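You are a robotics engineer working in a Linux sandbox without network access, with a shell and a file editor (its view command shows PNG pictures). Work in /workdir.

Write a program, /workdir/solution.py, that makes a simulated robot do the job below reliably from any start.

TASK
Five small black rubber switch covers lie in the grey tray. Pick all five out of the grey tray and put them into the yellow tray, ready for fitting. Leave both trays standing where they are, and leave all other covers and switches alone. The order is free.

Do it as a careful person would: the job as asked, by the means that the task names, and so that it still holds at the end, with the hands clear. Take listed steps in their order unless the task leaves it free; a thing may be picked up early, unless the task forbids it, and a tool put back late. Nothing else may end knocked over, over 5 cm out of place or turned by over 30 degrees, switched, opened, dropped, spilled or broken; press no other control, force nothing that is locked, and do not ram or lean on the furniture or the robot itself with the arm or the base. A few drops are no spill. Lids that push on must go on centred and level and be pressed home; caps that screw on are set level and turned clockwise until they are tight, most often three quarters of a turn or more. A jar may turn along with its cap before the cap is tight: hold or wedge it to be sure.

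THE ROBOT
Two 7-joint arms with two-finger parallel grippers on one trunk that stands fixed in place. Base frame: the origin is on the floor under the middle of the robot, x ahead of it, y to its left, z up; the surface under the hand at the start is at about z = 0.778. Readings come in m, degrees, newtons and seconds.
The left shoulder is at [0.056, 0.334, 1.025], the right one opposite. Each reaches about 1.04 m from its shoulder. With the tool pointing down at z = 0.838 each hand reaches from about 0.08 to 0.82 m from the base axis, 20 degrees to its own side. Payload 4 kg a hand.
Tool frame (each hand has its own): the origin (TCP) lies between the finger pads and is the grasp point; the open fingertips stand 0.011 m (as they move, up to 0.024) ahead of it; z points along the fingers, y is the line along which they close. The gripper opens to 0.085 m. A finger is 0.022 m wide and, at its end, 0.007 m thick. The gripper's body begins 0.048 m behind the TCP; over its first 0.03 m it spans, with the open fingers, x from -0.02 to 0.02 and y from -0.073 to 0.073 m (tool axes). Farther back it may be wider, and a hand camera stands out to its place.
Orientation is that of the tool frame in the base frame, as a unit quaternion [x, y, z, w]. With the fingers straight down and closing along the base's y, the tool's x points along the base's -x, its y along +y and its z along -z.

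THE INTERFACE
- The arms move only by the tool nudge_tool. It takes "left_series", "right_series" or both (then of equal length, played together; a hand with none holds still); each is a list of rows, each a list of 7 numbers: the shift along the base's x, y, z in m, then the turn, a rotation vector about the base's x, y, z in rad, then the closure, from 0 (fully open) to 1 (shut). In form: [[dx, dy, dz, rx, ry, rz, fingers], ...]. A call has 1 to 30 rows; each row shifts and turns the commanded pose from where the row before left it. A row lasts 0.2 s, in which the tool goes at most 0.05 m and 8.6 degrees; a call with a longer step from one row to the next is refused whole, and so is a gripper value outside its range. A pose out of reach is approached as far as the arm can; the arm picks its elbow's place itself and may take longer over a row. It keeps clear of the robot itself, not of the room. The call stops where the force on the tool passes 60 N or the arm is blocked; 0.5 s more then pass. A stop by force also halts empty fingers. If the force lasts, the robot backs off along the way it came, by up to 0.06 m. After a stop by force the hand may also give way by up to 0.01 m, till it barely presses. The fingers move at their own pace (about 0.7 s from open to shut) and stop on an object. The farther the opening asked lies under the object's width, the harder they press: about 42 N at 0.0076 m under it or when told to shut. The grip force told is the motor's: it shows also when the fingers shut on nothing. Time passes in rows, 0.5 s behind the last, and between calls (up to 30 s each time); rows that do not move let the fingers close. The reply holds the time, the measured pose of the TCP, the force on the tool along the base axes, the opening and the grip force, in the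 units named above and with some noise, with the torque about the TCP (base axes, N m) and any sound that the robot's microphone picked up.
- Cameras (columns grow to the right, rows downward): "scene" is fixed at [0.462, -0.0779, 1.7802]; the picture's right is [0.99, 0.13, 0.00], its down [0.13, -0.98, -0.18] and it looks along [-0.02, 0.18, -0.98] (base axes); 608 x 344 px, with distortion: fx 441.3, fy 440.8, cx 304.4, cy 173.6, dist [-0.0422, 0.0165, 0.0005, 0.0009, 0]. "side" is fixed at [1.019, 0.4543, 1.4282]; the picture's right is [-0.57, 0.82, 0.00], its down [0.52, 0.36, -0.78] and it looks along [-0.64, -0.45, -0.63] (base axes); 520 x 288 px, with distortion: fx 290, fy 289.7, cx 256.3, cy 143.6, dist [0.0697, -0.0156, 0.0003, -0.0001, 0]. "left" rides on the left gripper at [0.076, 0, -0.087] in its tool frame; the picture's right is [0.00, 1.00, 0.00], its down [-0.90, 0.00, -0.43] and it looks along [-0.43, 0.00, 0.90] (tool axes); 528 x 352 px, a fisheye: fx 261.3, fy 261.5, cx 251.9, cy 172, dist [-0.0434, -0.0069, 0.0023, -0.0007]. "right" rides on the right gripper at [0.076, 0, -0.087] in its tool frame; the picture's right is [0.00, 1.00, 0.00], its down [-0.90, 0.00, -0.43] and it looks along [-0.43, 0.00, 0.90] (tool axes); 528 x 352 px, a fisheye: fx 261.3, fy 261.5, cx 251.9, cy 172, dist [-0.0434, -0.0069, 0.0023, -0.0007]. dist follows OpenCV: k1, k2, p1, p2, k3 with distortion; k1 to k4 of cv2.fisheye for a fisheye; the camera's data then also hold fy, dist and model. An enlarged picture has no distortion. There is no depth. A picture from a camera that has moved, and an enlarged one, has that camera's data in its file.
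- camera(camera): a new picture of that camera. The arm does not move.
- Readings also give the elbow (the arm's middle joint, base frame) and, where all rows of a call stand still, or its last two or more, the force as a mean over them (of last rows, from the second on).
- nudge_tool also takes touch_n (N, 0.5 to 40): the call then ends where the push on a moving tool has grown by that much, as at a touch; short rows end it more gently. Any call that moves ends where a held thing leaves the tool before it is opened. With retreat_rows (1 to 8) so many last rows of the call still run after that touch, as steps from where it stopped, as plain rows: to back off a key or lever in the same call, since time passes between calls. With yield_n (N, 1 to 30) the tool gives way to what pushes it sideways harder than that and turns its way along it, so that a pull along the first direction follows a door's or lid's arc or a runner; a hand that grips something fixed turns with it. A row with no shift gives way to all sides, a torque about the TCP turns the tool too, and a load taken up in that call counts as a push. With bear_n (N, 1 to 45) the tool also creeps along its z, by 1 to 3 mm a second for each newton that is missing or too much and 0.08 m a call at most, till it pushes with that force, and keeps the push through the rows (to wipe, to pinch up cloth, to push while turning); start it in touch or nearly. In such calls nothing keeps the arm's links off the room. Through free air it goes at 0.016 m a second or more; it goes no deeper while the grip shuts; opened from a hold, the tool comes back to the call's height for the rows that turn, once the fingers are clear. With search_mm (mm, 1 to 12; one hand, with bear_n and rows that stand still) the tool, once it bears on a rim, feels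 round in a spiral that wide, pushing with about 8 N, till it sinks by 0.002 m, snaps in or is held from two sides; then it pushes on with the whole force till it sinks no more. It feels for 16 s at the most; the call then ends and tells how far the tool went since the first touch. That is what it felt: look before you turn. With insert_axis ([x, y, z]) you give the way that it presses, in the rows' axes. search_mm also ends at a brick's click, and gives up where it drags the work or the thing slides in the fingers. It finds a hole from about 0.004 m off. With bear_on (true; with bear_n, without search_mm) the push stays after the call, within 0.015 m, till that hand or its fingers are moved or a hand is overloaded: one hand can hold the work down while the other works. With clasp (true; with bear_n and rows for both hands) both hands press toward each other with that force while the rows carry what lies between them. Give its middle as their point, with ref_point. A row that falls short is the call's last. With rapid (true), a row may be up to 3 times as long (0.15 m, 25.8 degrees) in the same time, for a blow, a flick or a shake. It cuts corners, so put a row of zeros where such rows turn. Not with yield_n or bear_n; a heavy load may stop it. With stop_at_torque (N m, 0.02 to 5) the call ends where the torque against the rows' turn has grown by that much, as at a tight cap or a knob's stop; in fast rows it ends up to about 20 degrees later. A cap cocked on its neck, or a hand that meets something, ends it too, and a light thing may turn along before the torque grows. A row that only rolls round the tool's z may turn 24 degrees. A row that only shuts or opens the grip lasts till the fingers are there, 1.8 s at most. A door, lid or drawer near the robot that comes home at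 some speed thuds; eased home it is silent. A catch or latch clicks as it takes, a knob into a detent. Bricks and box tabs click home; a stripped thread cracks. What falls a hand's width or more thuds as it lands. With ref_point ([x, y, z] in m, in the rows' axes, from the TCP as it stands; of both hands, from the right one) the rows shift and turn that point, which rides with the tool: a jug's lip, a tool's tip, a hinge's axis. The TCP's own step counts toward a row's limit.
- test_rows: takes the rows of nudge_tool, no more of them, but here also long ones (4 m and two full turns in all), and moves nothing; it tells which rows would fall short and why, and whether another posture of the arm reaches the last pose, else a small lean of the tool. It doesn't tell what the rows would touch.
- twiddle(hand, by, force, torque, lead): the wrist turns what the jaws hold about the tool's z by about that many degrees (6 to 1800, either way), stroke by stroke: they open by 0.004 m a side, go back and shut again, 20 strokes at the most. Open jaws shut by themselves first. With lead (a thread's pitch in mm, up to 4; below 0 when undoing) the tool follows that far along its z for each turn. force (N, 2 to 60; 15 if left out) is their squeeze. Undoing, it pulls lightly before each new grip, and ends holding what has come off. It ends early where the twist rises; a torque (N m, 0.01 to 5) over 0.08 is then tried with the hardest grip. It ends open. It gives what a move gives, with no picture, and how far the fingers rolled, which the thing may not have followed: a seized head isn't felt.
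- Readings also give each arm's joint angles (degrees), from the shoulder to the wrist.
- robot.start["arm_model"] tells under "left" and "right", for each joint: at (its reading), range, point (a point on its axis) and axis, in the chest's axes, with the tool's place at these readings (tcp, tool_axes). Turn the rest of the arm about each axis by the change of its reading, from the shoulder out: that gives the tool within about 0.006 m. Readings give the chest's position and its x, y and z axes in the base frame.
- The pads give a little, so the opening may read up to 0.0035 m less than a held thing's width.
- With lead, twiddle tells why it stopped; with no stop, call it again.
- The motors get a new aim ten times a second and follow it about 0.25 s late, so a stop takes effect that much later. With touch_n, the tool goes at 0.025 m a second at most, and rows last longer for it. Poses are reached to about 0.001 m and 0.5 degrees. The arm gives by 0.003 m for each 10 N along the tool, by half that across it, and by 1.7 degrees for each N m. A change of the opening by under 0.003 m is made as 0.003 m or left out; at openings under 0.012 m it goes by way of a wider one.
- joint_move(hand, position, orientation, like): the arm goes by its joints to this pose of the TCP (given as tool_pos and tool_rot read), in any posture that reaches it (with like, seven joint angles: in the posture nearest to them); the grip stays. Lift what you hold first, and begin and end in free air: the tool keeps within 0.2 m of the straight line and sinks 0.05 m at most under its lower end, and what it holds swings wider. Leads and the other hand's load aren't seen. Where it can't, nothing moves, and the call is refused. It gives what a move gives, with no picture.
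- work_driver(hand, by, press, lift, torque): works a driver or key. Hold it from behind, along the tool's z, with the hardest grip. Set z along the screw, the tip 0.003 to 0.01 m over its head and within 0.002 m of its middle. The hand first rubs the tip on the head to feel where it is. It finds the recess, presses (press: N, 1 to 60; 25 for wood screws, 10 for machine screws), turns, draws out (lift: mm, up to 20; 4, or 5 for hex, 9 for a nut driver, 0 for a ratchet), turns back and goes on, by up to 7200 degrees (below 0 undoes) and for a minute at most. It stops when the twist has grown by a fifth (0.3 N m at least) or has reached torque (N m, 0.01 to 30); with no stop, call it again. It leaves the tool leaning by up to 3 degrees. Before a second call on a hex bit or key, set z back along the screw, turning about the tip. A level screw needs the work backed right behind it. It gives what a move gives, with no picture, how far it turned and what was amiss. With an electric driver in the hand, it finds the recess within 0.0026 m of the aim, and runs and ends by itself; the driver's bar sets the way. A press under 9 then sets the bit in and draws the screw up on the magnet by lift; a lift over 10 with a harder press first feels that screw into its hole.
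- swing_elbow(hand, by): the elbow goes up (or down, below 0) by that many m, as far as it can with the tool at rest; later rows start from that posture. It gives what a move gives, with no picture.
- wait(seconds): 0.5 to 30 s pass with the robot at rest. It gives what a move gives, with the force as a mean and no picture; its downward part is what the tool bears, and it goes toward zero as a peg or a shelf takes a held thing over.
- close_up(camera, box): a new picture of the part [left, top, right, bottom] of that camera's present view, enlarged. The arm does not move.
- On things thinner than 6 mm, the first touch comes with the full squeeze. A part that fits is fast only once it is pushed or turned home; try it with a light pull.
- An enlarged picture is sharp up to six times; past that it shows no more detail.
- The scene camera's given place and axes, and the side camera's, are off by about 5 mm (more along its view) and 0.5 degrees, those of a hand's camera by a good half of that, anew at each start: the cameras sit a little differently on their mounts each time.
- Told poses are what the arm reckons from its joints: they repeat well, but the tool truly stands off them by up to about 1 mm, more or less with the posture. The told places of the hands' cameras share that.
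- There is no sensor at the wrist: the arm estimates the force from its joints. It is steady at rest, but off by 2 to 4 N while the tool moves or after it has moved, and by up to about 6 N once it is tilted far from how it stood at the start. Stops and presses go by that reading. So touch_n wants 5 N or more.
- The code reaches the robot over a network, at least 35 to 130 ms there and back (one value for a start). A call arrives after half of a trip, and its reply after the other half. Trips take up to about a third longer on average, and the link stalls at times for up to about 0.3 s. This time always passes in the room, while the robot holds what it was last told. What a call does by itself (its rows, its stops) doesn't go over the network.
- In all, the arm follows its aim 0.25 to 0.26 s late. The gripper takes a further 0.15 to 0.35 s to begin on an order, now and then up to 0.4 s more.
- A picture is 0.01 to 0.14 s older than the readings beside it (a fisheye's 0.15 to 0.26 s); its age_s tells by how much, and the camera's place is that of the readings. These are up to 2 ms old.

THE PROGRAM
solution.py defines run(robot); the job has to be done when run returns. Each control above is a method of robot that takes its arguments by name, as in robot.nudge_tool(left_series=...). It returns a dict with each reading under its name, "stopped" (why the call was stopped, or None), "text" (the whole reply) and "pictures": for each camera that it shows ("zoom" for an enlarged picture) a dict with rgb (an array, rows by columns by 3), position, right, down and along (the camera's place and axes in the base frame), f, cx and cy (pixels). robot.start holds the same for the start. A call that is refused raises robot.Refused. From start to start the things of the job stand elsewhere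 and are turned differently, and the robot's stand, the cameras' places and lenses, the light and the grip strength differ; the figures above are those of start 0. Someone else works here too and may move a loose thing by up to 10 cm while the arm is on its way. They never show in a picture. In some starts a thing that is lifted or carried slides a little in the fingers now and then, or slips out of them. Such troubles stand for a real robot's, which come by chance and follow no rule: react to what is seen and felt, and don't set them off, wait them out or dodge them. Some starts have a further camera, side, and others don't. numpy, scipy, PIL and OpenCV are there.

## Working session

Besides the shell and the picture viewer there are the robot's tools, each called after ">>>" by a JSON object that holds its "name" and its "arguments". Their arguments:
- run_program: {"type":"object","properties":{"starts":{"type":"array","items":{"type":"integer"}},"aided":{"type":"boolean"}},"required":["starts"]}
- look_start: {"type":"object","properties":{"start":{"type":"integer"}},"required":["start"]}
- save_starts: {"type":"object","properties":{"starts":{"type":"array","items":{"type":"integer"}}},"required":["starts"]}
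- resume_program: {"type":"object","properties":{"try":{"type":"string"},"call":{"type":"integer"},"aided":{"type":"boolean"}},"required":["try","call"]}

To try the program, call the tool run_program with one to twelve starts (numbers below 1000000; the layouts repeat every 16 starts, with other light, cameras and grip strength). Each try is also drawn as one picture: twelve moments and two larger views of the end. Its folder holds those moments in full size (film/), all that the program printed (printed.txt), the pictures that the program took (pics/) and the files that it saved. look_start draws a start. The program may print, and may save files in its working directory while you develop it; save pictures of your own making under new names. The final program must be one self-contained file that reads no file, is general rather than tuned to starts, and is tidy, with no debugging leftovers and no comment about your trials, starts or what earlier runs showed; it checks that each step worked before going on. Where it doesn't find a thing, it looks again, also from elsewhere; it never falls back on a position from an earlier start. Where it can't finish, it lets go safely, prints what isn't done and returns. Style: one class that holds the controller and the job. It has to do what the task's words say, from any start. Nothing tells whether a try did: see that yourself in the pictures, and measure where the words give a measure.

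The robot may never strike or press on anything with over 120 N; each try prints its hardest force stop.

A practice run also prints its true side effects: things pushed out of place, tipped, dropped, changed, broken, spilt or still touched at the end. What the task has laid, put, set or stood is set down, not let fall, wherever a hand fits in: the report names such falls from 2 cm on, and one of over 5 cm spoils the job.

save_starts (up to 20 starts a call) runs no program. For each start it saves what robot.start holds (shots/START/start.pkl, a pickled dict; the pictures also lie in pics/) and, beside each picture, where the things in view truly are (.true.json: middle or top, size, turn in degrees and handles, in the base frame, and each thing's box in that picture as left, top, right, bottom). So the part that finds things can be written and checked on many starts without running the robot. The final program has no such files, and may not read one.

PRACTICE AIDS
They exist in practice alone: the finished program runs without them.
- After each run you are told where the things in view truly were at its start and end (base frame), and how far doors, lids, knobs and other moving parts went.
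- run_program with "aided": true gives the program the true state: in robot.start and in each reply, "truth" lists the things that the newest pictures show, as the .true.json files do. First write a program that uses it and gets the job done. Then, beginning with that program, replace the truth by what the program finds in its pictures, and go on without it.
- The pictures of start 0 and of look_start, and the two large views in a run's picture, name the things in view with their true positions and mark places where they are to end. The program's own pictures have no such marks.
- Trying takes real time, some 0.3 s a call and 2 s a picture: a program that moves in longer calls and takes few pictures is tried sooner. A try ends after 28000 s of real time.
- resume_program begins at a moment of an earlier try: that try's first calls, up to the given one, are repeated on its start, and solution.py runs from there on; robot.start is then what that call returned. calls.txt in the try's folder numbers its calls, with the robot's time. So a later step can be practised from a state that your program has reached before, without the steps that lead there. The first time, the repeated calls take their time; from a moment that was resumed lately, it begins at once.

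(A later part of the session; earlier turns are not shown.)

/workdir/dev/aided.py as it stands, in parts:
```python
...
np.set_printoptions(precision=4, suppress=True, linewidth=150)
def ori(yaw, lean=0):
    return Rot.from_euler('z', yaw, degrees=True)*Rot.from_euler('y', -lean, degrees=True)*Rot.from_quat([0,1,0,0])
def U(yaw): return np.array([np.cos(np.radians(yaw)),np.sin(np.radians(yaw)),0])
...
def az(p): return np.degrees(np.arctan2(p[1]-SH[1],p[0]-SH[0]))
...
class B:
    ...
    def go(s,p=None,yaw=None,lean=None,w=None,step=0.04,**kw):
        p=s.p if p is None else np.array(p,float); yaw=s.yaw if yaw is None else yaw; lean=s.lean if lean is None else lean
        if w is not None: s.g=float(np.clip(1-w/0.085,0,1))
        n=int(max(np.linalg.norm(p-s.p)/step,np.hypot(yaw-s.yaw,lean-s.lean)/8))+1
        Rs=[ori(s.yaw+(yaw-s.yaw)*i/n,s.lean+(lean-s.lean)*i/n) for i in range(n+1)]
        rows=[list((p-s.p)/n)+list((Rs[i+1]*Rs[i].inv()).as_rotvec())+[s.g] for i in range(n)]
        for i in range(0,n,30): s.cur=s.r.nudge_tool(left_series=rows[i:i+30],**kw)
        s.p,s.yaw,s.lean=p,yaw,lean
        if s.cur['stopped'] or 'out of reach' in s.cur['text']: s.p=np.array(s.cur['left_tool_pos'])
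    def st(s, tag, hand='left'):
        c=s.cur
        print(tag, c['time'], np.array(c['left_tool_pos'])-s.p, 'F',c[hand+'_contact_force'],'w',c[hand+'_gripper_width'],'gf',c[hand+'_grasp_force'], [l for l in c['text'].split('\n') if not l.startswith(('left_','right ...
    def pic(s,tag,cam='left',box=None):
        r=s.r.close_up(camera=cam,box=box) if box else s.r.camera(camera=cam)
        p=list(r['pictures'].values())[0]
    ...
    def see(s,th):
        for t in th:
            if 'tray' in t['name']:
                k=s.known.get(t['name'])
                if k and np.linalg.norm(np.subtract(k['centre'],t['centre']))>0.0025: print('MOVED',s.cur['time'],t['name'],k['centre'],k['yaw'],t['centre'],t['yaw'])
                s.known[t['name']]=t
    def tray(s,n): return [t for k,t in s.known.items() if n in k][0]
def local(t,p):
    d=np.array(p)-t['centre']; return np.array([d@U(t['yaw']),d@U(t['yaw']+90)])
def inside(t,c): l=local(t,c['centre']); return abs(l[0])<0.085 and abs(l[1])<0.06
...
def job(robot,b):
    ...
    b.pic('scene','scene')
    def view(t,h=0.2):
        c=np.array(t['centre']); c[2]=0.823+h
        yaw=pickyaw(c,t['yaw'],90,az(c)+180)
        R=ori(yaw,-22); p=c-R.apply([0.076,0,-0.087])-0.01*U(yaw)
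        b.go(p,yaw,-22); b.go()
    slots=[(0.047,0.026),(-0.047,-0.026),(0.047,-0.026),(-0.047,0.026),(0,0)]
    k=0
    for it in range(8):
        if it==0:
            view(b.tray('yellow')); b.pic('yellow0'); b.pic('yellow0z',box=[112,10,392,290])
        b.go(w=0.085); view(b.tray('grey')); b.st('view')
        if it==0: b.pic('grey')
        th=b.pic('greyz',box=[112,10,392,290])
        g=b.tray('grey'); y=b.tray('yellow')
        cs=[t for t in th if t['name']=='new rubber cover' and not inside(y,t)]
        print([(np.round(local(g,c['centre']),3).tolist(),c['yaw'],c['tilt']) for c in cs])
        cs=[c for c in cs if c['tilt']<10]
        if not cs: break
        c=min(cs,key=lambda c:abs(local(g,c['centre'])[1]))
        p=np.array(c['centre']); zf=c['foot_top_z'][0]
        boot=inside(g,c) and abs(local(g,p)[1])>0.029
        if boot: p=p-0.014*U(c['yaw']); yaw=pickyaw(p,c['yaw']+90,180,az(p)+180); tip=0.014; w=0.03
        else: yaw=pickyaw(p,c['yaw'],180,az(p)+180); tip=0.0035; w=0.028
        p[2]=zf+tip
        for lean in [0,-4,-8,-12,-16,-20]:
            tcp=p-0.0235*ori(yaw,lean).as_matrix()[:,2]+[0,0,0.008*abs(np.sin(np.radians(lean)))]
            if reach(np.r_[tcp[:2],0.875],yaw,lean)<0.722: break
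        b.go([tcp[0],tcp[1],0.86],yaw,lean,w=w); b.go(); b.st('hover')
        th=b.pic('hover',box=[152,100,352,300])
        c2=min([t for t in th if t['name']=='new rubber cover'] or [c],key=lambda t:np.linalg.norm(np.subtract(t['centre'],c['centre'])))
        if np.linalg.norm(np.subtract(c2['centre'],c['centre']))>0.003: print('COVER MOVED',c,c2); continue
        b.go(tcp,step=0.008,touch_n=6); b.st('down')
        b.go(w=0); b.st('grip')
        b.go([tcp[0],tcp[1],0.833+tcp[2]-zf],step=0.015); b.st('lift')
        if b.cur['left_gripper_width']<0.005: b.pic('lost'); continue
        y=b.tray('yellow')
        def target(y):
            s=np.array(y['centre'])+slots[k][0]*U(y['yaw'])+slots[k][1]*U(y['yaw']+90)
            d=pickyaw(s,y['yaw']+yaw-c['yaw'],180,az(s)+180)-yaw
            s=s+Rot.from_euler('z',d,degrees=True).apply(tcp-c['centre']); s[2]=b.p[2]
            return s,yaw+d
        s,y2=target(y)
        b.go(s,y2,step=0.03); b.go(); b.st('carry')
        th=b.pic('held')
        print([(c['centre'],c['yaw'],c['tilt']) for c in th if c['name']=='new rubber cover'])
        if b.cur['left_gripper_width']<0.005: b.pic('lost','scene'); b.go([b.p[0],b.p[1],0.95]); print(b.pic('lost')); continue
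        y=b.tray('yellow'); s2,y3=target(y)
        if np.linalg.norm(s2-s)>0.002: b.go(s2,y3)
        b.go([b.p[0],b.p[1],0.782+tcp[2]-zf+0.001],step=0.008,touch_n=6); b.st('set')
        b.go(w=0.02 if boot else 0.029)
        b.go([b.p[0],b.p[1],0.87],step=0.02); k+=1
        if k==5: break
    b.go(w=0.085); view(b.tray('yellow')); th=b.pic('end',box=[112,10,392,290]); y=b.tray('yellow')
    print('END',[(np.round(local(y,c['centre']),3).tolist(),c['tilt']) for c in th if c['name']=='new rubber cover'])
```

>>> {"name": "run_program", "arguments": {"starts": [0,1,2], "aided": true}}

```text
start 0: the program ran to its end; ended at 150 s after 110 calls; force stops 0; side effects: new rubber cover was let fall 4 cm into its place; picture: runs/006_start0/film.png
truly, at the start (base frame, m): new rubber cover middle [0.726, 0.103, 0.79], turned -133.0 degrees; yellow rework tray middle [0.396, -0.003, 0.8], turned 50.0 degrees; new rubber cover middle [0.741, 0.156, 0.79], turned -135.0 degrees; new rubber cover middle [0.682, 0.091, 0.79], turned -133.0 degrees; new rubber cover middle [0.778, 0.119, 0.79], turned -135.0 degrees; new rubber cover middle [0.72, 0.049, 0.79], turned -135.0 degrees; grey counting tray middle [0.735, 0.113, 0.8], turned -135.0 degrees
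truly, at the end (base frame, m): new rubber cover middle [0.407, 0.049, 0.79], turned -130.0 degrees; yellow rework tray middle [0.396, -0.003, 0.8], turned 50.0 degrees; new rubber cover middle [0.723, 0.101, 0.79], turned -135.0 degrees; new rubber cover middle [0.675, -0.035, 0.786], turned -140.0 degrees; new rubber cover middle [0.768, 0.079, 0.79], turned -132.0 degrees; new rubber cover middle [0.711, 0.017, 0.79], turned -135.0 degrees; cover's boot middle [0.416, 0.06, 0.8], slid to 0.0 (shut 0.0, open 0.004); cover's boot middle [0.685, -0.027, 0.796], slid to 0.0 (shut 0.0, open 0.004); cover's boot middle [0.721, 0.027, 0.8], slid to 0.0 (shut 0.0, open 0.004); grey counting tray middle [0.726, 0.082, 0.8], turned -135.0 degrees; green OK tray middle [0.718, -0.102, 0.802], turned -135.0 degrees; cover's boot middle [0.732, 0.11, 0.8], slid to 0.0 (shut 0.0, open 0.004); parts scale tare button middle [0.632, -0.314, 0.799], slid to -0.0 (shut 0.0, open 0.002)
truly, parts that move: parts scale tare button slides from 0 (shut) to 2 (open) mm: -0 at the start, -0 to -0 on the way, -0 at the end; cover's boot slides from 0 (shut) to 4 (open) mm: 0 at the start, 0 to 4.1 on the way, 0 at the end; tester's air valve turns from 0 (shut) to 90 (open) degrees: 90 at the start, 90 to 90 on the way, 90 at the end
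 the held thing left the tool; the commanded pose is now the measured one']
MOVED 99.3 grey counting tray [0.73, 0.092, 0.8] -134.0 [0.727, 0.082, 0.8] -135.0
view 105.0 [-0.0005 -0.0003  0.0006] F [-0.3, 0.7, -0.9] w 0.0852 gf 0.1 []
[([-0.03, -0.026], -135.0, 0), ([0.12, 0.046], -140.0, 0), ([-0.034, 0.025], -135.0, 0), ([0.057, 0.035], -135.0, 0)]
hover 109.8 [-0.0003 -0.      0.0001] F [1.0, -0.1, -0.7] w 0.0281 gf 0.1 []
down 112.6 [0. 0. 0.] F [-1.3, -0.2, 0.6] w 0.0281 gf 0.1 ["stopped in row 7 (left hand): the force on the tool changed by as much as was asked; the commanded pose now lies on the row's line, as far along as the tool got"]
grip 114.3 [0. 0. 0.] F [-0.7, -0.6, 0.5] w 0.0 gf 32.9 ['heard: click', 'stopped in row 1 (left hand): the held thing left the tool; the commanded pose is now the measured one']
lift 115.5 [-0.     -0.0006 -0.0004] F [0.2, 1.4, 0.2] w 0.0 gf 33.1 []
view 121.0 [ 0.0002 -0.0004  0.0004] F [0.7, 0.2, -0.3] w 0.0852 gf 0.1 []
[([-0.03, -0.026], -135.0, 0), ([0.12, 0.047], -140.0, 0), ([-0.028, 0.032], -132.0, 0), ([0.057, 0.035], -135.0, 0)]
hover 124.8 [-0.0001  0.      0.0002] F [1.0, 0.5, -0.5] w 0.0283 gf 0.0 []
down 127.5 [0. 0. 0.] F [-0.1, -0.8, 1.2] w 0.0283 gf 0.1 ['heard: click', "stopped in row 7 (left hand): the force on the tool changed by as much as was asked; the commanded pose now lies on the row's line, as far along as the tool got"]
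grip 128.9 [0.     0.0001 0.0001] F [0.6, -0.1, 1.4] w 0.0 gf 32.0 []
lift 130.0 [0. 0. 0.] F [0.4, 0.1, -0.7] w 0.0 gf 29.8 ['stopped in row 3 (left hand): the held thing left the tool; the commanded pose is now the measured one']
view 135.6 [-0.0002 -0.0001  0.0009] F [0.2, -0.2, -0.7] w 0.0852 gf 0.0 []
[([-0.021, -0.021], -136.0, 0), ([0.12, 0.047], -140.0, 0), ([-0.026, 0.032], -132.0, 0), ([0.057, 0.036], -135.0, 0)]
hover 139.5 [-0.0009  0.     -0.0001] F [-0.3, 0.2, -0.9] w 0.0283 gf 0.1 []
down 142.2 [0. 0. 0.] F [0.0, 0.2, 0.2] w 0.0283 gf 0.1 ['heard: click', "stopped in row 7 (left hand): the force on the tool changed by as much as was asked; the commanded pose now lies on the row's line, as far along as the tool got"]
grip 143.5 [-0.0005  0.0002  0.    ] F [0.7, 0.5, 0.7] w 0.0 gf 31.7 []
lift 144.6 [0. 0. 0.] F [0.0, 1.1, -1.3] w 0.0 gf 30.4 ['stopped in row 3 (left hand): the held thing left the tool; the commanded pose is now the measured one']
END [([0.047, 0.025], 0), ([0.29, -0.184], 0), ([0.155, -0.234], 0), ([0.302, -0.232], 0), ([0.218, -0.228], 0)]

start 1: the program ran to its end; ended at 135 s after 92 calls; force stops 0; side effects: none; picture: runs/006_start1/film.png
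truly, at the start (base frame, m): new rubber cover middle [0.656, 0.033, 0.79], turned -133.0 degrees; yellow rework tray middle [0.416, 0.007, 0.8], turned -116.0 degrees; new rubber cover middle [0.67, 0.085, 0.79], turned -135.0 degrees; new rubber cover middle [0.612, 0.02, 0.79], turned -133.0 degrees; new rubber cover middle [0.707, 0.048, 0.79], turned -135.0 degrees; new rubber cover middle [0.649, -0.022, 0.79], turned -135.0 degrees; grey counting tray middle [0.665, 0.043, 0.8], turned -135.0 degrees
truly, at the end (base frame, m): new rubber cover middle [0.419, -0.046, 0.79], turned 64.0 degrees; yellow rework tray middle [0.416, 0.007, 0.8], turned -116.0 degrees; new rubber cover middle [0.459, 0.036, 0.79], turned 64.0 degrees; new rubber cover middle [0.413, 0.057, 0.79], turned 64.0 degrees; new rubber cover middle [0.37, -0.026, 0.79], turned 64.0 degrees; new rubber cover middle [0.416, 0.007, 0.79], turned -116.0 degrees; cover's boot middle [0.407, 0.045, 0.8], slid to 0.0 (shut 0.0, open 0.004); cover's boot middle [0.422, 0.019, 0.8], slid to 0.0 (shut 0.0, open 0.004); cover's boot middle [0.453, 0.023, 0.8], slid to 0.0 (shut 0.0, open 0.004); cover's boot middle [0.364, -0.038, 0.8], slid to 0.0 (shut 0.0, open 0.004); cover's boot middle [0.413, -0.059, 0.8], slid to 0.0 (shut 0.0, open 0.004); grey counting tray middle [0.665, 0.042, 0.8], turned -135.0 degrees; green OK tray middle [0.647, -0.173, 0.802], turned -135.0 degrees
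truly, parts that move: cover's boot slides from 0 (shut) to 4 (open) mm: 0 at the start, 0 to 0 on the way, 0 at the end; parts scale tare button slides from 0 (shut) to 2 (open) mm: -0 at the start, -0 to -0 on the way, -0 at the end
([0.649, -0.022, 0.79], -135.0, 0)]
set 59.9 [ 0.0001 -0.0024 -0.0005] F [-0.4, 0.7, 0.7] w 0.0223 gf 38.8 []
view 67.4 [ 0.0003 -0.002   0.0004] F [-0.4, 1.1, -0.8] w 0.0853 gf 0.2 []
[([-0.033, -0.026], -135.0, 0), ([-0.034, 0.025], -135.0, 0), ([0.057, 0.035], -135.0, 0)]
hover 71.2 [-0.001  -0.0017  0.0002] F [-0.3, 1.1, -0.7] w 0.0281 gf 0.1 []
down 73.8 [-0.0004 -0.0014  0.0004] F [1.5, 1.1, -1.0] w 0.0281 gf 0.0 []
grip 74.9 [-0.0004 -0.0014  0.0005] F [1.3, 1.2, -0.8] w 0.0223 gf 39.1 []
lift 76.2 [-0.0006 -0.0019  0.0004] F [0.6, 0.6, 0.8] w 0.0223 gf 39.1 []
carry 81.7 [-0.0013 -0.0008  0.0003] F [0.7, 2.6, 0.3] w 0.0223 gf 38.4 []
[([0.419, -0.047, 0.79], 64.0, 0), ([0.671, 0.085, 0.79], -135.0, 0), ([0.413, 0.057, 0.79], 64.0, 0), ([0.37, -0.026, 0.841], 64.0, 1), ([0.649, -0.022, 0.79], -135.0, 0)]
set 84.3 [-0.0015 -0.0012  0.0008] F [-0.7, 0.0, -0.6] w 0.0223 gf 38.7 []
view 91.9 [-0.0005 -0.0008  0.0006] F [1.0, 0.0, -2.1] w 0.0853 gf 0.0 []
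[([-0.035, -0.026], -135.0, 0), ([0.057, 0.034], -135.0, 0)]
hover 95.6 [-0.0015 -0.002   0.0008] F [0.5, -0.5, -1.9] w 0.0275 gf 0.1 []
down 98.3 [-0.0017 -0.0016 -0.0001] F [-0.6, -1.0, 0.7] w 0.0275 gf 0.0 []
grip 99.6 [-0.0017 -0.0017  0.0002] F [-0.5, -0.8, 0.2] w 0.0223 gf 38.7 []
lift 101.0 [-0.0014 -0.001   0.0009] F [0.1, 2.5, -0.3] w 0.0223 gf 38.4 []
carry 106.5 [-0.0002 -0.0007  0.0008] F [-0.7, 1.3, -0.5] w 0.0223 gf 39.3 []
[([0.419, -0.047, 0.79], 64.0, 0), ([0.459, 0.035, 0.841], 64.0, 0), ([0.413, 0.057, 0.79], 64.0, 0), ([0.37, -0.026, 0.79], 64.0, 0), ([0.649, -0.022, 0.79], -135.0, 0)]
set 109.1 [-0.0006 -0.0009  0.0004] F [1.4, 0.6, 0.1] w 0.0223 gf 38.4 []
view 116.8 [-0.0005 -0.0001  0.001 ] F [-0.2, 0.4, -2.4] w 0.0853 gf 0.1 []
[([0.057, 0.034], -135.0, 0)]
hover 119.0 [-0.0004 -0.0005  0.0005] F [-1.2, 1.4, -1.3] w 0.0299 gf 0.0 []
down 121.2 [-0.0008 -0.0007  0.0002] F [1.3, 1.8, -0.4] w 0.0299 gf 0.1 []
grip 122.5 [-0.0009 -0.0006  0.0013] F [1.0, 1.2, -0.1] w 0.0104 gf 38.7 []
lift 123.9 [-0.0005 -0.0003  0.0012] F [-0.2, 0.2, -0.7] w 0.0104 gf 38.5 []
carry 126.8 [-0.0005  0.0003  0.0007] F [-1.3, 0.6, -1.1] w 0.0104 gf 38.3 []
[([0.419, -0.047, 0.79], 64.0, 0), ([0.459, 0.035, 0.79], 64.0, 0), ([0.413, 0.057, 0.79], 64.0, 0), ([0.37, -0.026, 0.79], 64.0, 0), ([0.416, 0.007, 0.84], -116.0, 0)]
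set 129.3 [-0.0009  0.      0.0008] F [1.5, 0.7, 0.5] w 0.0104 gf 38.8 []
END [([0.046, 0.026], 0), ([-0.045, 0.026], 0), ([-0.044, -0.025], 0), ([0.05, -0.027], 0), ([0.0, 0.0], 0)]

start 2: the program ran to its end; ended at 141 s after 92 calls; force stops 0; side effects: none; picture: runs/006_start2/film.png
truly, at the start (base frame, m): new rubber cover middle [0.691, 0.068, 0.79], turned -133.0 degrees; yellow rework tray middle [0.361, -0.088, 0.8], turned -168.0 degrees; new rubber cover middle [0.706, 0.121, 0.79], turned -135.0 degrees; new rubber cover middle [0.647, 0.055, 0.79], turned -133.0 degrees; new rubber cover middle [0.743, 0.084, 0.79], turned -135.0 degrees; new rubber cover middle [0.684, 0.013, 0.79], turned -135.0 degrees; parts scale tare button middle [0.597, -0.349, 0.799], slid to -0.0 (shut 0.0, open 0.002); green OK tray middle [0.682, -0.138, 0.802], turned -135.0 degrees; grey counting tray middle [0.7, 0.078, 0.8], turned -135.0 degrees; tester's air valve middle [0.85, -0.221, 0.968], turned to 90.0 degrees (shut 0.0, open 90.0); parts scale middle [0.697, -0.371, 0.789], turned -135.0 degrees
truly, at the end (base frame, m): new rubber cover middle [0.321, -0.126, 0.79], turned -168.0 degrees; yellow rework tray middle [0.361, -0.089, 0.8], turned -167.0 degrees; new rubber cover middle [0.414, -0.105, 0.79], turned -167.0 degrees; new rubber cover middle [0.403, -0.054, 0.79], turned -167.0 degrees; new rubber cover middle [0.309, -0.075, 0.79], turned -166.0 degrees; new rubber cover middle [0.361, -0.09, 0.79], turned -167.0 degrees; cover's boot middle [0.374, -0.087, 0.8], slid to 0.0 (shut 0.0, open 0.004); cover's boot middle [0.323, -0.072, 0.8], slid to 0.0 (shut 0.0, open 0.004); cover's boot middle [0.416,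 -0.051, 0.8], slid to 0.0 (shut 0.0, open 0.004); cover's boot middle [0.335, -0.123, 0.8], slid to 0.0 (shut 0.0, open 0.004); cover's boot middle [0.427, -0.101, 0.8], slid to 0.0 (shut 0.0, open 0.004); green OK tray middle [0.682, -0.138, 0.802], turned -135.0 degrees; grey counting tray middle [0.7, 0.076, 0.8], turned -135.0 degrees; parts scale tare button middle [0.597, -0.349, 0.799], slid to -0.0 (shut 0.0, open 0.002)
truly, parts that move: parts scale tare button slides from 0 (shut) to 2 (open) mm: -0 at the start, -0 to -0 on the way, -0 at the end; tester's air valve turns from 0 (shut) to 90 (open) degrees: 90 at the start, 90 to 90 on the way, 90 at the end; cover's boot slides from 0 (shut) to 4 (open) mm: 0 at the start, 0 to 0 on the way, 0 at the end; count reset button slides from 0 (shut) to 4 (open) mm: -0 at the start, -0 to -0 on the way, -0 at the end; start button slides from 0 (shut) to 4 (open) mm: -0 at the start, -0 to -0 on the way, -0 at the end
-135.0, 0)]
set 62.9 [ 0.0002 -0.0018 -0.0004] F [0.9, 1.3, 1.2] w 0.0223 gf 33.8 []
view 70.4 [-0.0004 -0.0018  0.0002] F [2.7, 0.8, -1.3] w 0.0851 gf 0.0 []
[([-0.034, -0.027], -135.0, 0), ([-0.035, 0.025], -135.0, 0), ([0.057, 0.034], -135.0, 0)]
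hover 74.4 [-0.0002 -0.0012 -0.0001] F [-0.6, -0.1, 1.3] w 0.0284 gf 0.0 []
down 77.2 [ 0.0001 -0.001   0.0004] F [0.6, -1.1, 0.9] w 0.0284 gf 0.1 []
grip 78.6 [ 0.0001 -0.0009  0.0001] F [0.4, -0.3, 1.4] w 0.0223 gf 33.8 []
lift 80.0 [-0.0003 -0.0014  0.0003] F [-1.0, 1.3, 0.8] w 0.0223 gf 33.4 []
carry 84.7 [-0.0002 -0.0007  0.0003] F [2.6, 1.1, 0.0] w 0.0223 gf 34.2 []
[([0.321, -0.126, 0.79], -168.0, 0), ([0.707, 0.12, 0.79], -135.0, 0), ([0.403, -0.054, 0.79], -167.0, 0), ([0.31, -0.075, 0.841], -166.0, 0), ([0.685, 0.013, 0.79], -135.0, 0)]
set 87.4 [-0.0002 -0.0012  0.0008] F [1.3, 1.3, -1.0] w 0.0223 gf 34.3 []
view 95.2 [-0.0006 -0.0016  0.001 ] F [0.2, 1.8, -1.7] w 0.0851 gf 0.0 []
[([-0.035, -0.026], -135.0, 0), ([0.057, 0.034], -135.0, 0)]
hover 99.2 [-0.0011 -0.0022  0.0003] F [-0.2, 1.5, 0.3] w 0.0284 gf 0.0 []
down 102.0 [-0.0013 -0.0021  0.0001] F [-0.6, 1.0, 0.8] w 0.0284 gf 0.1 []
grip 103.2 [-0.0012 -0.0021  0.0006] F [0.5, 0.2, 2.0] w 0.0223 gf 34.0 []
lift 104.6 [-0.0012 -0.0018  0.0006] F [1.8, 3.3, -3.3] w 0.0223 gf 33.5 []
carry 108.7 [-0.0011 -0.0017  0.0006] F [0.1, 1.0, 0.8] w 0.0223 gf 33.7 []
[([0.321, -0.126, 0.79], -168.0, 0), ([0.413, -0.105, 0.841], -167.0, 0), ([0.403, -0.054, 0.79], -167.0, 0), ([0.309, -0.075, 0.79], -166.0, 0), ([0.685, 0.012, 0.79], -135.0, 0)]
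set 111.4 [-0.0006 -0.0014  0.0004] F [2.2, 2.1, -1.4] w 0.0223 gf 33.8 []
view 120.5 [-0.0017 -0.0013  0.0002] F [1.7, -0.4, -1.5] w 0.0851 gf 0.0 []
[([0.057, 0.035], -135.0, 0)]
hover 122.8 [-0.0008 -0.0019  0.0005] F [0.9, 1.1, -1.1] w 0.0301 gf 0.1 []
down 125.2 [-0.0009 -0.0017  0.0001] F [1.2, -1.2, -1.5] w 0.0301 gf 0.2 []
grip 126.6 [-0.0011 -0.0016  0.0004] F [1.1, -1.6, -1.3] w 0.0104 gf 33.9 []
lift 128.0 [-0.001  -0.0021  0.0001] F [2.7, 0.2, -0.4] w 0.0104 gf 33.5 []
carry 132.2 [-0.0007 -0.0013  0.0006] F [2.2, 2.6, -0.1] w 0.0104 gf 33.5 []
[([0.321, -0.126, 0.79], -168.0, 0), ([0.414, -0.105, 0.79], -167.0, 0), ([0.403, -0.054, 0.79], -167.0, 0), ([0.309, -0.075, 0.79], -166.0, 0), ([0.361, -0.09, 0.841], -167.0, 0)]
set 134.9 [-0.0013 -0.0012  0.0002] F [1.3, 0.5, 0.2] w 0.0104 gf 33.9 []
END [([0.047, 0.027], 0), ([-0.048, 0.028], 0), ([-0.049, -0.025], 0), ([0.048, -0.025], 0), ([0.0, 0.001], 0)]
```

```bash
cd /workdir; cut -c1-330 runs/006_start0/printed.txt | head -60; ls runs/006_start0 runs/006_start0/pics | head -80 | tr '\n' ' '
```

```text
[-26.9, 0.3, -4.4, 96.3, 0.2, 83.4, 22.5]
view 18.6 [ 0.0005 -0.0001  0.0001] F [0.9, -0.2, -0.2] w 0.0852 gf 0.0 []
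[([0.013, 0.001], -133.0, 0), ([-0.035, -0.026], -135.0, 0), ([0.053, -0.022], -133.0, 0), ([-0.035, 0.026], -135.0, 0), ([0.056, 0.035], -135.0, 0)]
hover 22.4 [ 0.0009 -0.0005  0.0001] F [0.7, 0.6, -0.8] w 0.0276 gf 0.1 []
down 25.1 [ 0.0011 -0.0008 -0.0002] F [0.2, -0.3, -0.1] w 0.0276 gf 0.0 []
grip 26.4 [ 0.0011 -0.0009 -0.0002] F [0.0, -0.2, 0.6] w 0.0223 gf 42.1 []
lift 27.8 [ 0.0011 -0.0007 -0.0005] F [0.3, 0.8, -0.3] w 0.0223 gf 41.6 []
carry 31.4 [ 0.0004  0.0003 -0.0006] F [1.0, 1.0, -0.8] w 0.0223 gf 41.6 []
[([0.407, 0.05, 0.84], -130.0, 1), ([0.741, 0.156, 0.79], -135.0, 0), ([0.683, 0.09, 0.79], -133.0, 0), ([0.778, 0.119, 0.79], -135.0, 0), ([0.72, 0.048, 0.79], -135.0, 0)]
set 34.0 [ 0.0001 -0.0002  0.0003] F [0.2, 0.3, -1.1] w 0.0223 gf 41.7 []
view 42.4 [-0.0003  0.0002  0.0001] F [1.1, 0.7, -0.7] w 0.0852 gf 0.1 []
[([-0.034, -0.027], -135.0, 0), ([0.054, -0.021], -133.0, 0), ([-0.034, 0.025], -135.0, 0), ([0.057, 0.035], -135.0, 0)]
hover 46.2 [-0.0007 -0.0002 -0.0001] F [0.9, 0.7, -1.0] w 0.0281 gf 0.0 []
down 48.9 [-0.0004 -0.0007  0.0007] F [-0.1, 1.0, -0.4] w 0.0281 gf 0.1 []
grip 50.2 [-0.0006 -0.0007  0.0003] F [-0.4, 1.4, -0.4] w 0.0223 gf 41.8 []
lift 51.6 [-0.0004 -0.0002  0.0002] F [0.5, 0.5, -0.3] w 0.0223 gf 41.5 []
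carry 54.3 [0.     0.0003 0.    ] F [0.3, 0.9, 0.4] w 0.0 gf 32.7 []
[([0.407, 0.049, 0.79], -130.0, 0), ([0.742, 0.155, 0.79], -135.0, 0), ([0.675, -0.035, 0.786], -140.0, 0), ([0.779, 0.119, 0.79], -135.0, 0), ([0.72, 0.048, 0.79], -135.0, 0)]
[{'name': 'new rubber cover', 'centre': [0.407, 0.049, 0.79], 'size': [0.05, 0.022, 0.015], 'yaw': -130.0, 'tilt': 0, 'foot_top_z': [0.782, 0.797]}, {'name': 'yellow rework tray', 'centre': [0.396, -0.003, 0.8], 'size': [0.17, 0.12, 0.045], 'yaw': 50.0, 'tilt': 0, 'foot_top_z': [0.778, 0.823]}, {'name': 'new rubber cover', 'cent
view 61.3 [ 0.0004  0.0009 -0.0003] F [2.0, -0.1, -1.5] w 0.0852 gf 0.1 []
[([-0.034, -0.025], -135.0, 0), ([0.148, 0.062], -140.0, 0), ([-0.035, 0.026], -135.0, 0), ([0.057, 0.035], -135.0, 0)]
hover 65.1 [-0.0007  0.0009  0.0001] F [1.0, 0.6, -0.2] w 0.0281 gf 0.0 []
down 68.0 [0. 0. 0.] F [0.5, -0.3, 0.7] w 0.0281 gf 0.0 ['heard: click', "stopped in row 7 (left hand): the force on the tool changed by as much as was asked; the commanded pose now lies on the row's line, as far along as the tool got"]
grip 69.4 [-0.0004  0.     -0.0001] F [1.7, 0.1, 0.7] w 0.0 gf 32.3 []
lift 70.4 [0. 0. 0.] F [1.2, -0.8, -0.3] w 0.0 gf 32.3 ['stopped in row 3 (left hand): the held thing left the tool; the commanded pose is now the measured one']
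MOVED 70.4 grey counting tray [0.736, 0.113, 0.8] -135.0 [0.733, 0.103, 0.8] -134.0
view 76.0 [0.0003 0.0001 0.0001] F [0.8, -0.6, -0.4] w 0.0852 gf 0.1 []
[([-0.033, -0.026], -134.0, 0), ([0.14, 0.054], -140.0, 0), ([-0.034, 0.027], -134.0, 0), ([0.057, 0.034], -134.0, 0)]
hover 79.8 [ 0.0002  0.0001 -0.0007] F [0.9, 1.1, -1.0] w 0.0281 gf 0.0 []
down 82.4 [0. 0. 0.] F [0.0, 0.2, 1.1] w 0.0281 gf 0.1 ['heard: click', "stopped in row 7 (left hand): the force on the tool changed by as much as was asked; the commanded pose now lies on the row's line, as far along as the tool got"]
grip 83.7 [-0.0001  0.      0.0002] F [-0.1, 0.3, 1.0] w 0.0 gf 31.3 []
lift 84.9 [0. 0. 0.] F [0.2, 1.0, -1.1] w 0.0 gf 33.8 ['stopped in row 3 (left hand): the held thing left the tool; the commanded pose is now the measured one']
MOVED 84.9 grey counting tray [0.733, 0.103, 0.8] -134.0 [0.73, 0.092, 0.8] -134.0
view 90.5 [-0.0003  0.0001  0.0003] F [1.2, 1.0, 0.2] w 0.0848 gf 0.1 []
[([-0.032, -0.026], -134.0, 0), ([0.13, 0.049], -140.0, 0), ([-0.035, 0.026], -134.0, 0), ([0.057, 0.034], -134.0, 0)]
hover 94.2 [-0.0008 -0.0002  0.0001] F [0.1, 0.8, -0.8] w 0.0276 gf 0.1 []
down 97.0 [0. 0. 0.] F [0.7, 0.1, 0.8] w 0.0276 gf 0.1 ['heard: click', "stopped in row 7 (left hand): the force on the tool changed by as much as was asked; the commanded pose now lies on the row's line, as far along as the tool got"]
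grip 98.3 [-0.0011  0.0013  0.0003] F [1.6, 1.6, 0.5] w 0.0 gf 32.0 []
lift 99.3 [0. 0. 0.] F [1.0, 0.6, -0.4] w 0.0 gf 34.0 ['stopped in row 3 (left hand): the held thing left the tool; the commanded pose is now the measured one']
MOVED 99.3 grey counting tray [0.73, 0.092, 0.8] -134.0 [0.727, 0.082, 0.8] -135.0
view 105.0 [-0.0005 -0.0003  0.0006] F [-0.3, 0.7, -0.9] w 0.0852 gf 0.1 []
[([-0.03, -0.026], -135.0, 0), ([0.12, 0.046], -140.0, 0), ([-0.034, 0.025], -135.0, 0), ([0.057, 0.035], -135.0, 0)]
hover 109.8 [-0.0003 -0.      0.0001] F [1.0, -0.1, -0.7] w 0.0281 gf 0.1 []
down 112.6 [0. 0. 0.] F [-1.3, -0.2, 0.6] w 0.0281 gf 0.1 ["stopped in row 7 (left hand): the force on the tool changed by as much as was asked; the commanded pose now lies on the row's line, as far along as the tool got"]
grip 114.3 [0. 0. 0.] F [-0.7, -0.6, 0.5] w 0.0 gf 32.9 ['heard: click', 'stopped in row 1 (left hand): the held thing left the tool; the commanded pose is now the measured one']
lift 115.5 [-0.     -0.0006 -0.0004] F [0.2, 1.4, 0.2] w 0.0 gf 33.1 []
view 121.0 [ 0.0002 -0.0004  0.0004] F [0.7, 0.2, -0.3] w 0.0852 gf 0.1 []
[([-0.03, -0.026], -135.0, 0), ([0.12, 0.047], -140.0, 0), ([-0.028, 0.032], -132.0, 0), ([0.057, 0.035], -135.0, 0)]
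hover 124.8 [-0.0001  0.      0.0002] F [1.0, 0.5, -0.5] w 0.0283 gf 0.0 []
down 127.5 [0. 0. 0.] F [-0.1, -0.8, 1.2] w 0.0283 gf 0.1 ['heard: click', "stopped in row 7 (left hand): the force on the tool changed by as much as was asked; the commanded pose now lies on the row's line, as far along as the tool got"]
grip 128.9 [0.     0.0001 0.0001] F [0.6, -0.1, 1.4] w 0.0 gf 32.0 []
lift 130.0 [0. 0. 0.] F [0.4, 0.1, -0.7] w 0.0 gf 29.8 ['stopped in row 3 (left hand): the held thing left the tool; the commanded pose is now the measured one']
view 135.6 [-0.0002 -0.0001  0.0009] F [0.2, -0.2, -0.7] w 0.0852 gf 0.0 []
[([-0.021, -0.021], -136.0, 0), ([0.12, 0.047], -140.0, 0), ([-0.026, 0.032], -132.0, 0), ([0.057, 0.036], -135.0, 0)]
hover 139.5 [-0.0009  0.     -0.0001] F [-0.3, 0.2, -0.9] w 0.0283 gf 0.1 []
down 142.2 [0. 0. 0.] F [0.0, 0.2, 0.2] w 0.0283 gf 0.1 ['heard: click', "stopped in row 7 (left hand): the force on the tool changed by as much as was asked; the commanded pose now lies on the row's line, as far along as the tool got"]
grip 143.5 [-0.0005  0.0002  0.    ] F [0.7, 0.5, 0.7] w 0.0 gf 31.7 []
lift 144.6 [0. 0. 0.] F [0.0, 1.1, -1.3] w 0.0 gf 30.4 ['stopped in row 3 (left hand): the held thing left the tool; the commanded pose is now the measured one']
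END [([0.047, 0.025], 0), ([0.29, -0.184], 0), ([0.155, -0.234], 0), ([0.302, -0.232], 0), ([0.218, -0.228], 0)]
runs/006_start0: calls.txt film film.png log.pkl pics printed.txt solution.py  runs/006_start0/pics: 000_left.json 000_left.png 000_right.json 000_right.png 000_scene.json 000_scene.png 000_side.json 000_side.png 004_scene.json 004_scene.png 008_left.json 008_left.png 009_zoom.json 009_zoom.png 013_left.json 013_left.png 014_zoom.json 014_zoom.png 018_zoom.json 018_zoom.png 025_left.json 025_left.png 034_zoom.json 034_zoom.png 037_zoom.json 037_zoom.png 045_left.json 045_left.png 046_scene.json 046_scene.png 048_left.json 048_left.png 053_zoom.json 053_zoom.png 056_zoom.json 056_zoom.png 061_left.json 061_left.png 066_zoom.json 066_zoom.png 069_zoom.json 069_zoom.png 074_left.json 074_left.png 079_zoom.json 079_zoom.png 082_zoom.json 082_zoom.png 087_left.json 087_left.png 092_zoom.json 092_zoom.png 096_zoom.json 096_zoom.png 100_left.json 100_left.png 105_zoom.json 105_zoom.png 109_zoom.json 109_zoom.png 113_left.json 113_left.png 118_zoom.json 118_zoom.png 122_zoom.json 122_zoom.png 126_left.json 126_left.png 131_zoom.json 131_zoom.png 
```

View /workdir/runs/006_start0/film.png

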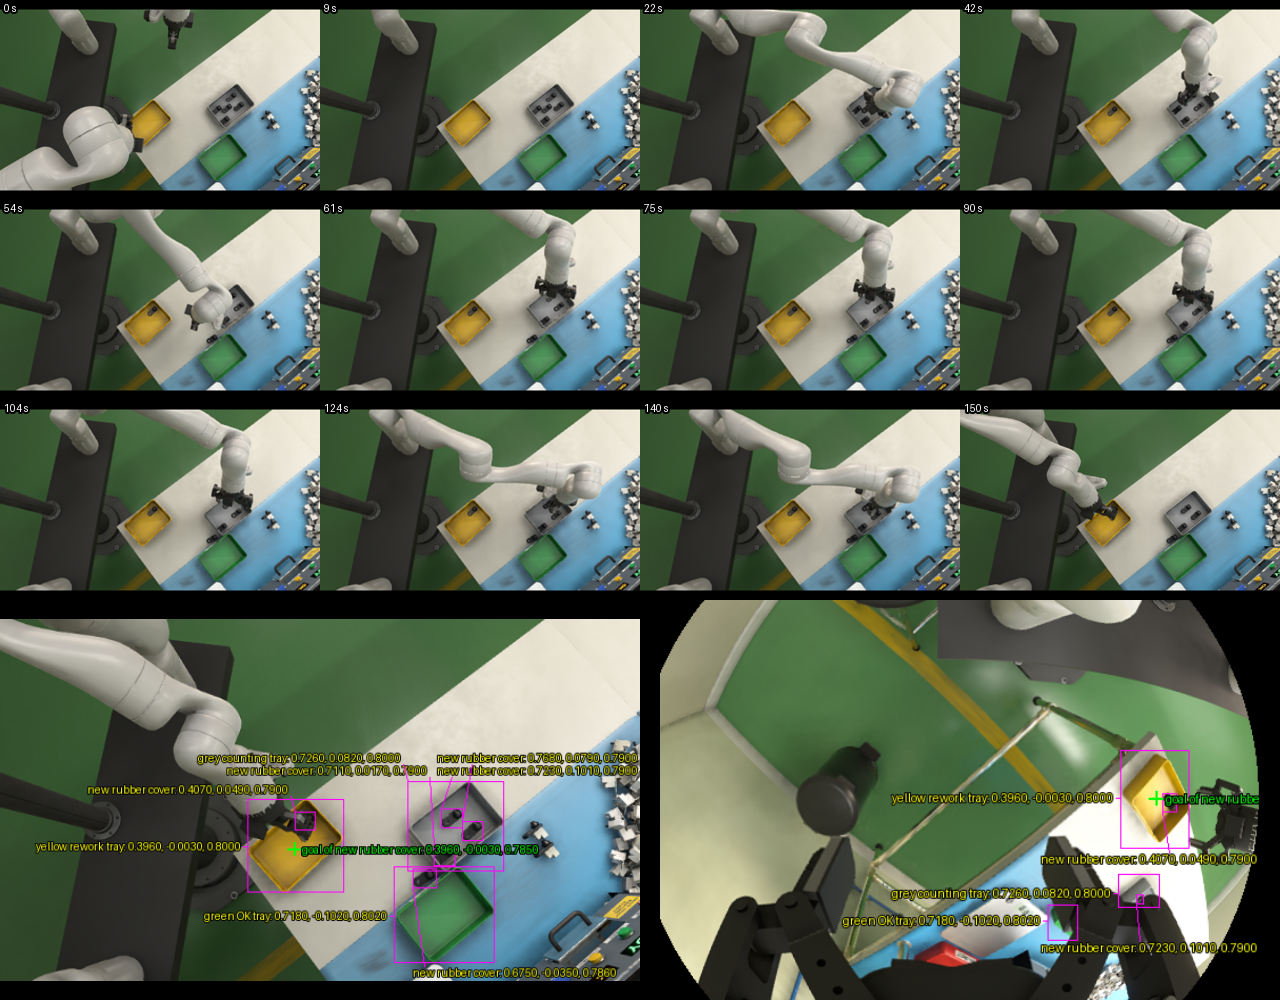

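```bash
cd /workdir; cat > dev/logtile.py <<'E'
import sys, cv2, numpy as np, pickle, re
# usage: out cols W tagregex maxper runs...
out=sys.argv[1]; cols=int(sys.argv[2]); W=int(sys.argv[3]); rx=sys.argv[4]; mx=int(sys.argv[5])
ims=[]
for r in sys.argv[6:]:
    L=pickle.load(open(r+'/log.pkl','rb')); n=0
    for i,e in enumerate(L):
        if re.fullmatch(rx,e['tag']) and n<mx:
            n+=1
            im=e['pic']['rgb'][:,:,::-1].copy(); s=W/im.shape[1]; im=cv2.resize(im,None,fx=s,fy=s,interpolation=cv2.INTER_CUBIC if s>1 else cv2.INTER_AREA)
            cv2.putText(im,f"{r.split('/')[-1]} {i} {e['tag']}",(4,14),0,0.45,(0,0,255),1); ims.append(im[:,:W])
H=max(i.shape[0] for i in ims)
ims=[np.pad(i,((0,H-i.shape[0]),(0,W-i.shape[1]),(0,0))) for i in ims]
while len(ims)%cols: ims.append(ims[0]*0)
cv2.imwrite(out,np.vstack([np.hstack(ims[i:i+cols]) for i in range(0,len(ims),cols)]))
E
python3 dev/logtile.py dev/t.png 4 400 'yellow0z|grey|greyz|hover|held|lost' 8 runs/006_start0 runs/006_start2
```

```text
(no output)
```

View /workdir/dev/t.png

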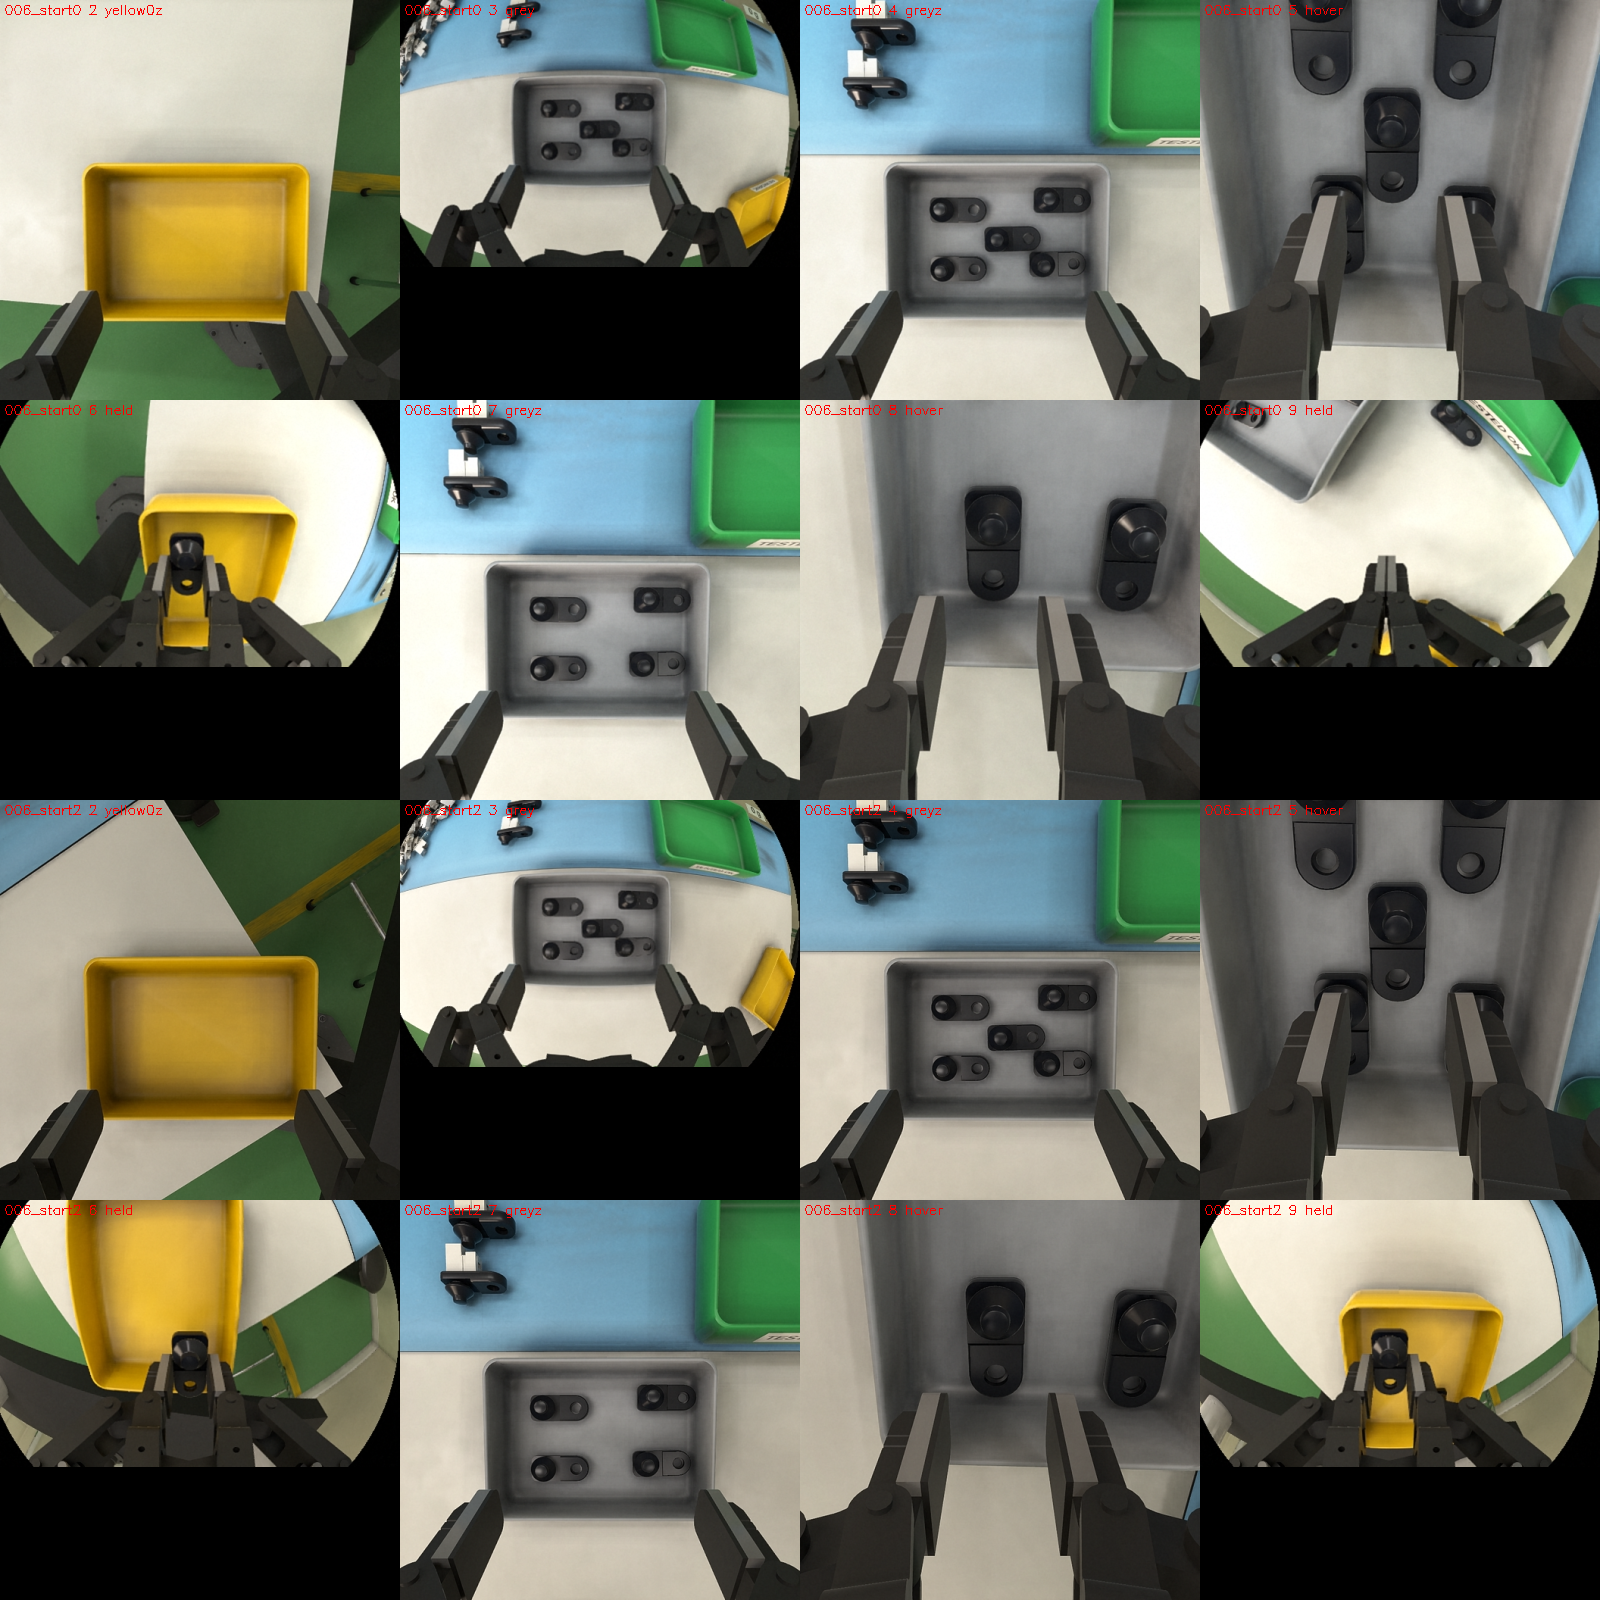

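```bash
cd /workdir; python3 - <<'E'
s=open('dev/aided.py').read()
s=s.replace("""        n=int(max(np.linalg.norm(p-s.p)""","""        s.p=np.array(s.cur['left_tool_pos'])
        n=int(max(np.linalg.norm(p-s.p)""")
s=s.replace("""        if s.cur['stopped'] or 'out of reach' in s.cur['text']: s.p=np.array(s.cur['left_tool_pos'])""","""        if s.cur['stopped'] or 'out of reach' in s.cur['text']:
            s.p=np.array(s.cur['left_tool_pos'])
            Y=Rot.from_quat(s.cur['left_tool_rot']).as_matrix()
            y=np.degrees(np.arctan2(-Y[0,1],Y[1,1])); s.yaw=az(s.p)+(y-az(s.p))%360
            s.lean=np.degrees(np.arcsin(Y[:,2]@U(y)))
            say('STOP',s.cur['time'],str(s.cur['stopped'])[:70],s.p)""")
s=s.replace("def ori(","LOG=open('log.txt','w')\nsay=print\ndef print(*a): say(*a,file=LOG,flush=True)\ndef ori(",1)
s=s.replace("print('MOVED'","say('MOVED'").replace("print('COVER MOVED'","say('COVER MOVED'").replace("print('END'","say('END'")
s=s.replace("-22","-12").replace("-0.01*U(yaw)","").replace("b.go(p,yaw,-12); b.go()","b.go(p,yaw,-12)").replace("; b.go();",";")
s=s.replace("[112,10,392,290]","[122,0,382,260]")
s=s.replace("""        cs=[c for c in cs if c['tilt']<10]""","""        for c in cs:
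            if c['tilt']>5 or not inside(g,c): say('FALLEN',c['centre'],c['yaw'],c['tilt'],local(g,c['centre']))
        cs=[c for c in cs if c['tilt']<10 and inside(g,c)]""")
s=s.replace("""        y=b.tray('yellow'); s2,y3=target(y)""","""        h=[t for t in th if t['name']=='new rubber cover' and t['centre'][2]>0.81]
        if h:
            rel=Rot.from_quat(b.cur['left_tool_rot']).inv().apply(np.array(h[0]['centre'])-b.cur['left_tool_pos']); rel0=ori(yaw,lean).inv().apply(c['centre']-tcp)
            if np.linalg.norm(rel-rel0)>0.0025 or h[0]['tilt']>3: say('SLID',rel-rel0,h[0]['tilt'],'boot' if boot else '')
        y=b.tray('yellow'); s2,y3=target(y)""")
s=s.replace("for it in range(8)","for it in range(6)")
open('dev/aided.py','w').write(s)
E
cp dev/aided.py solution.py
```

```text
(no output)
```

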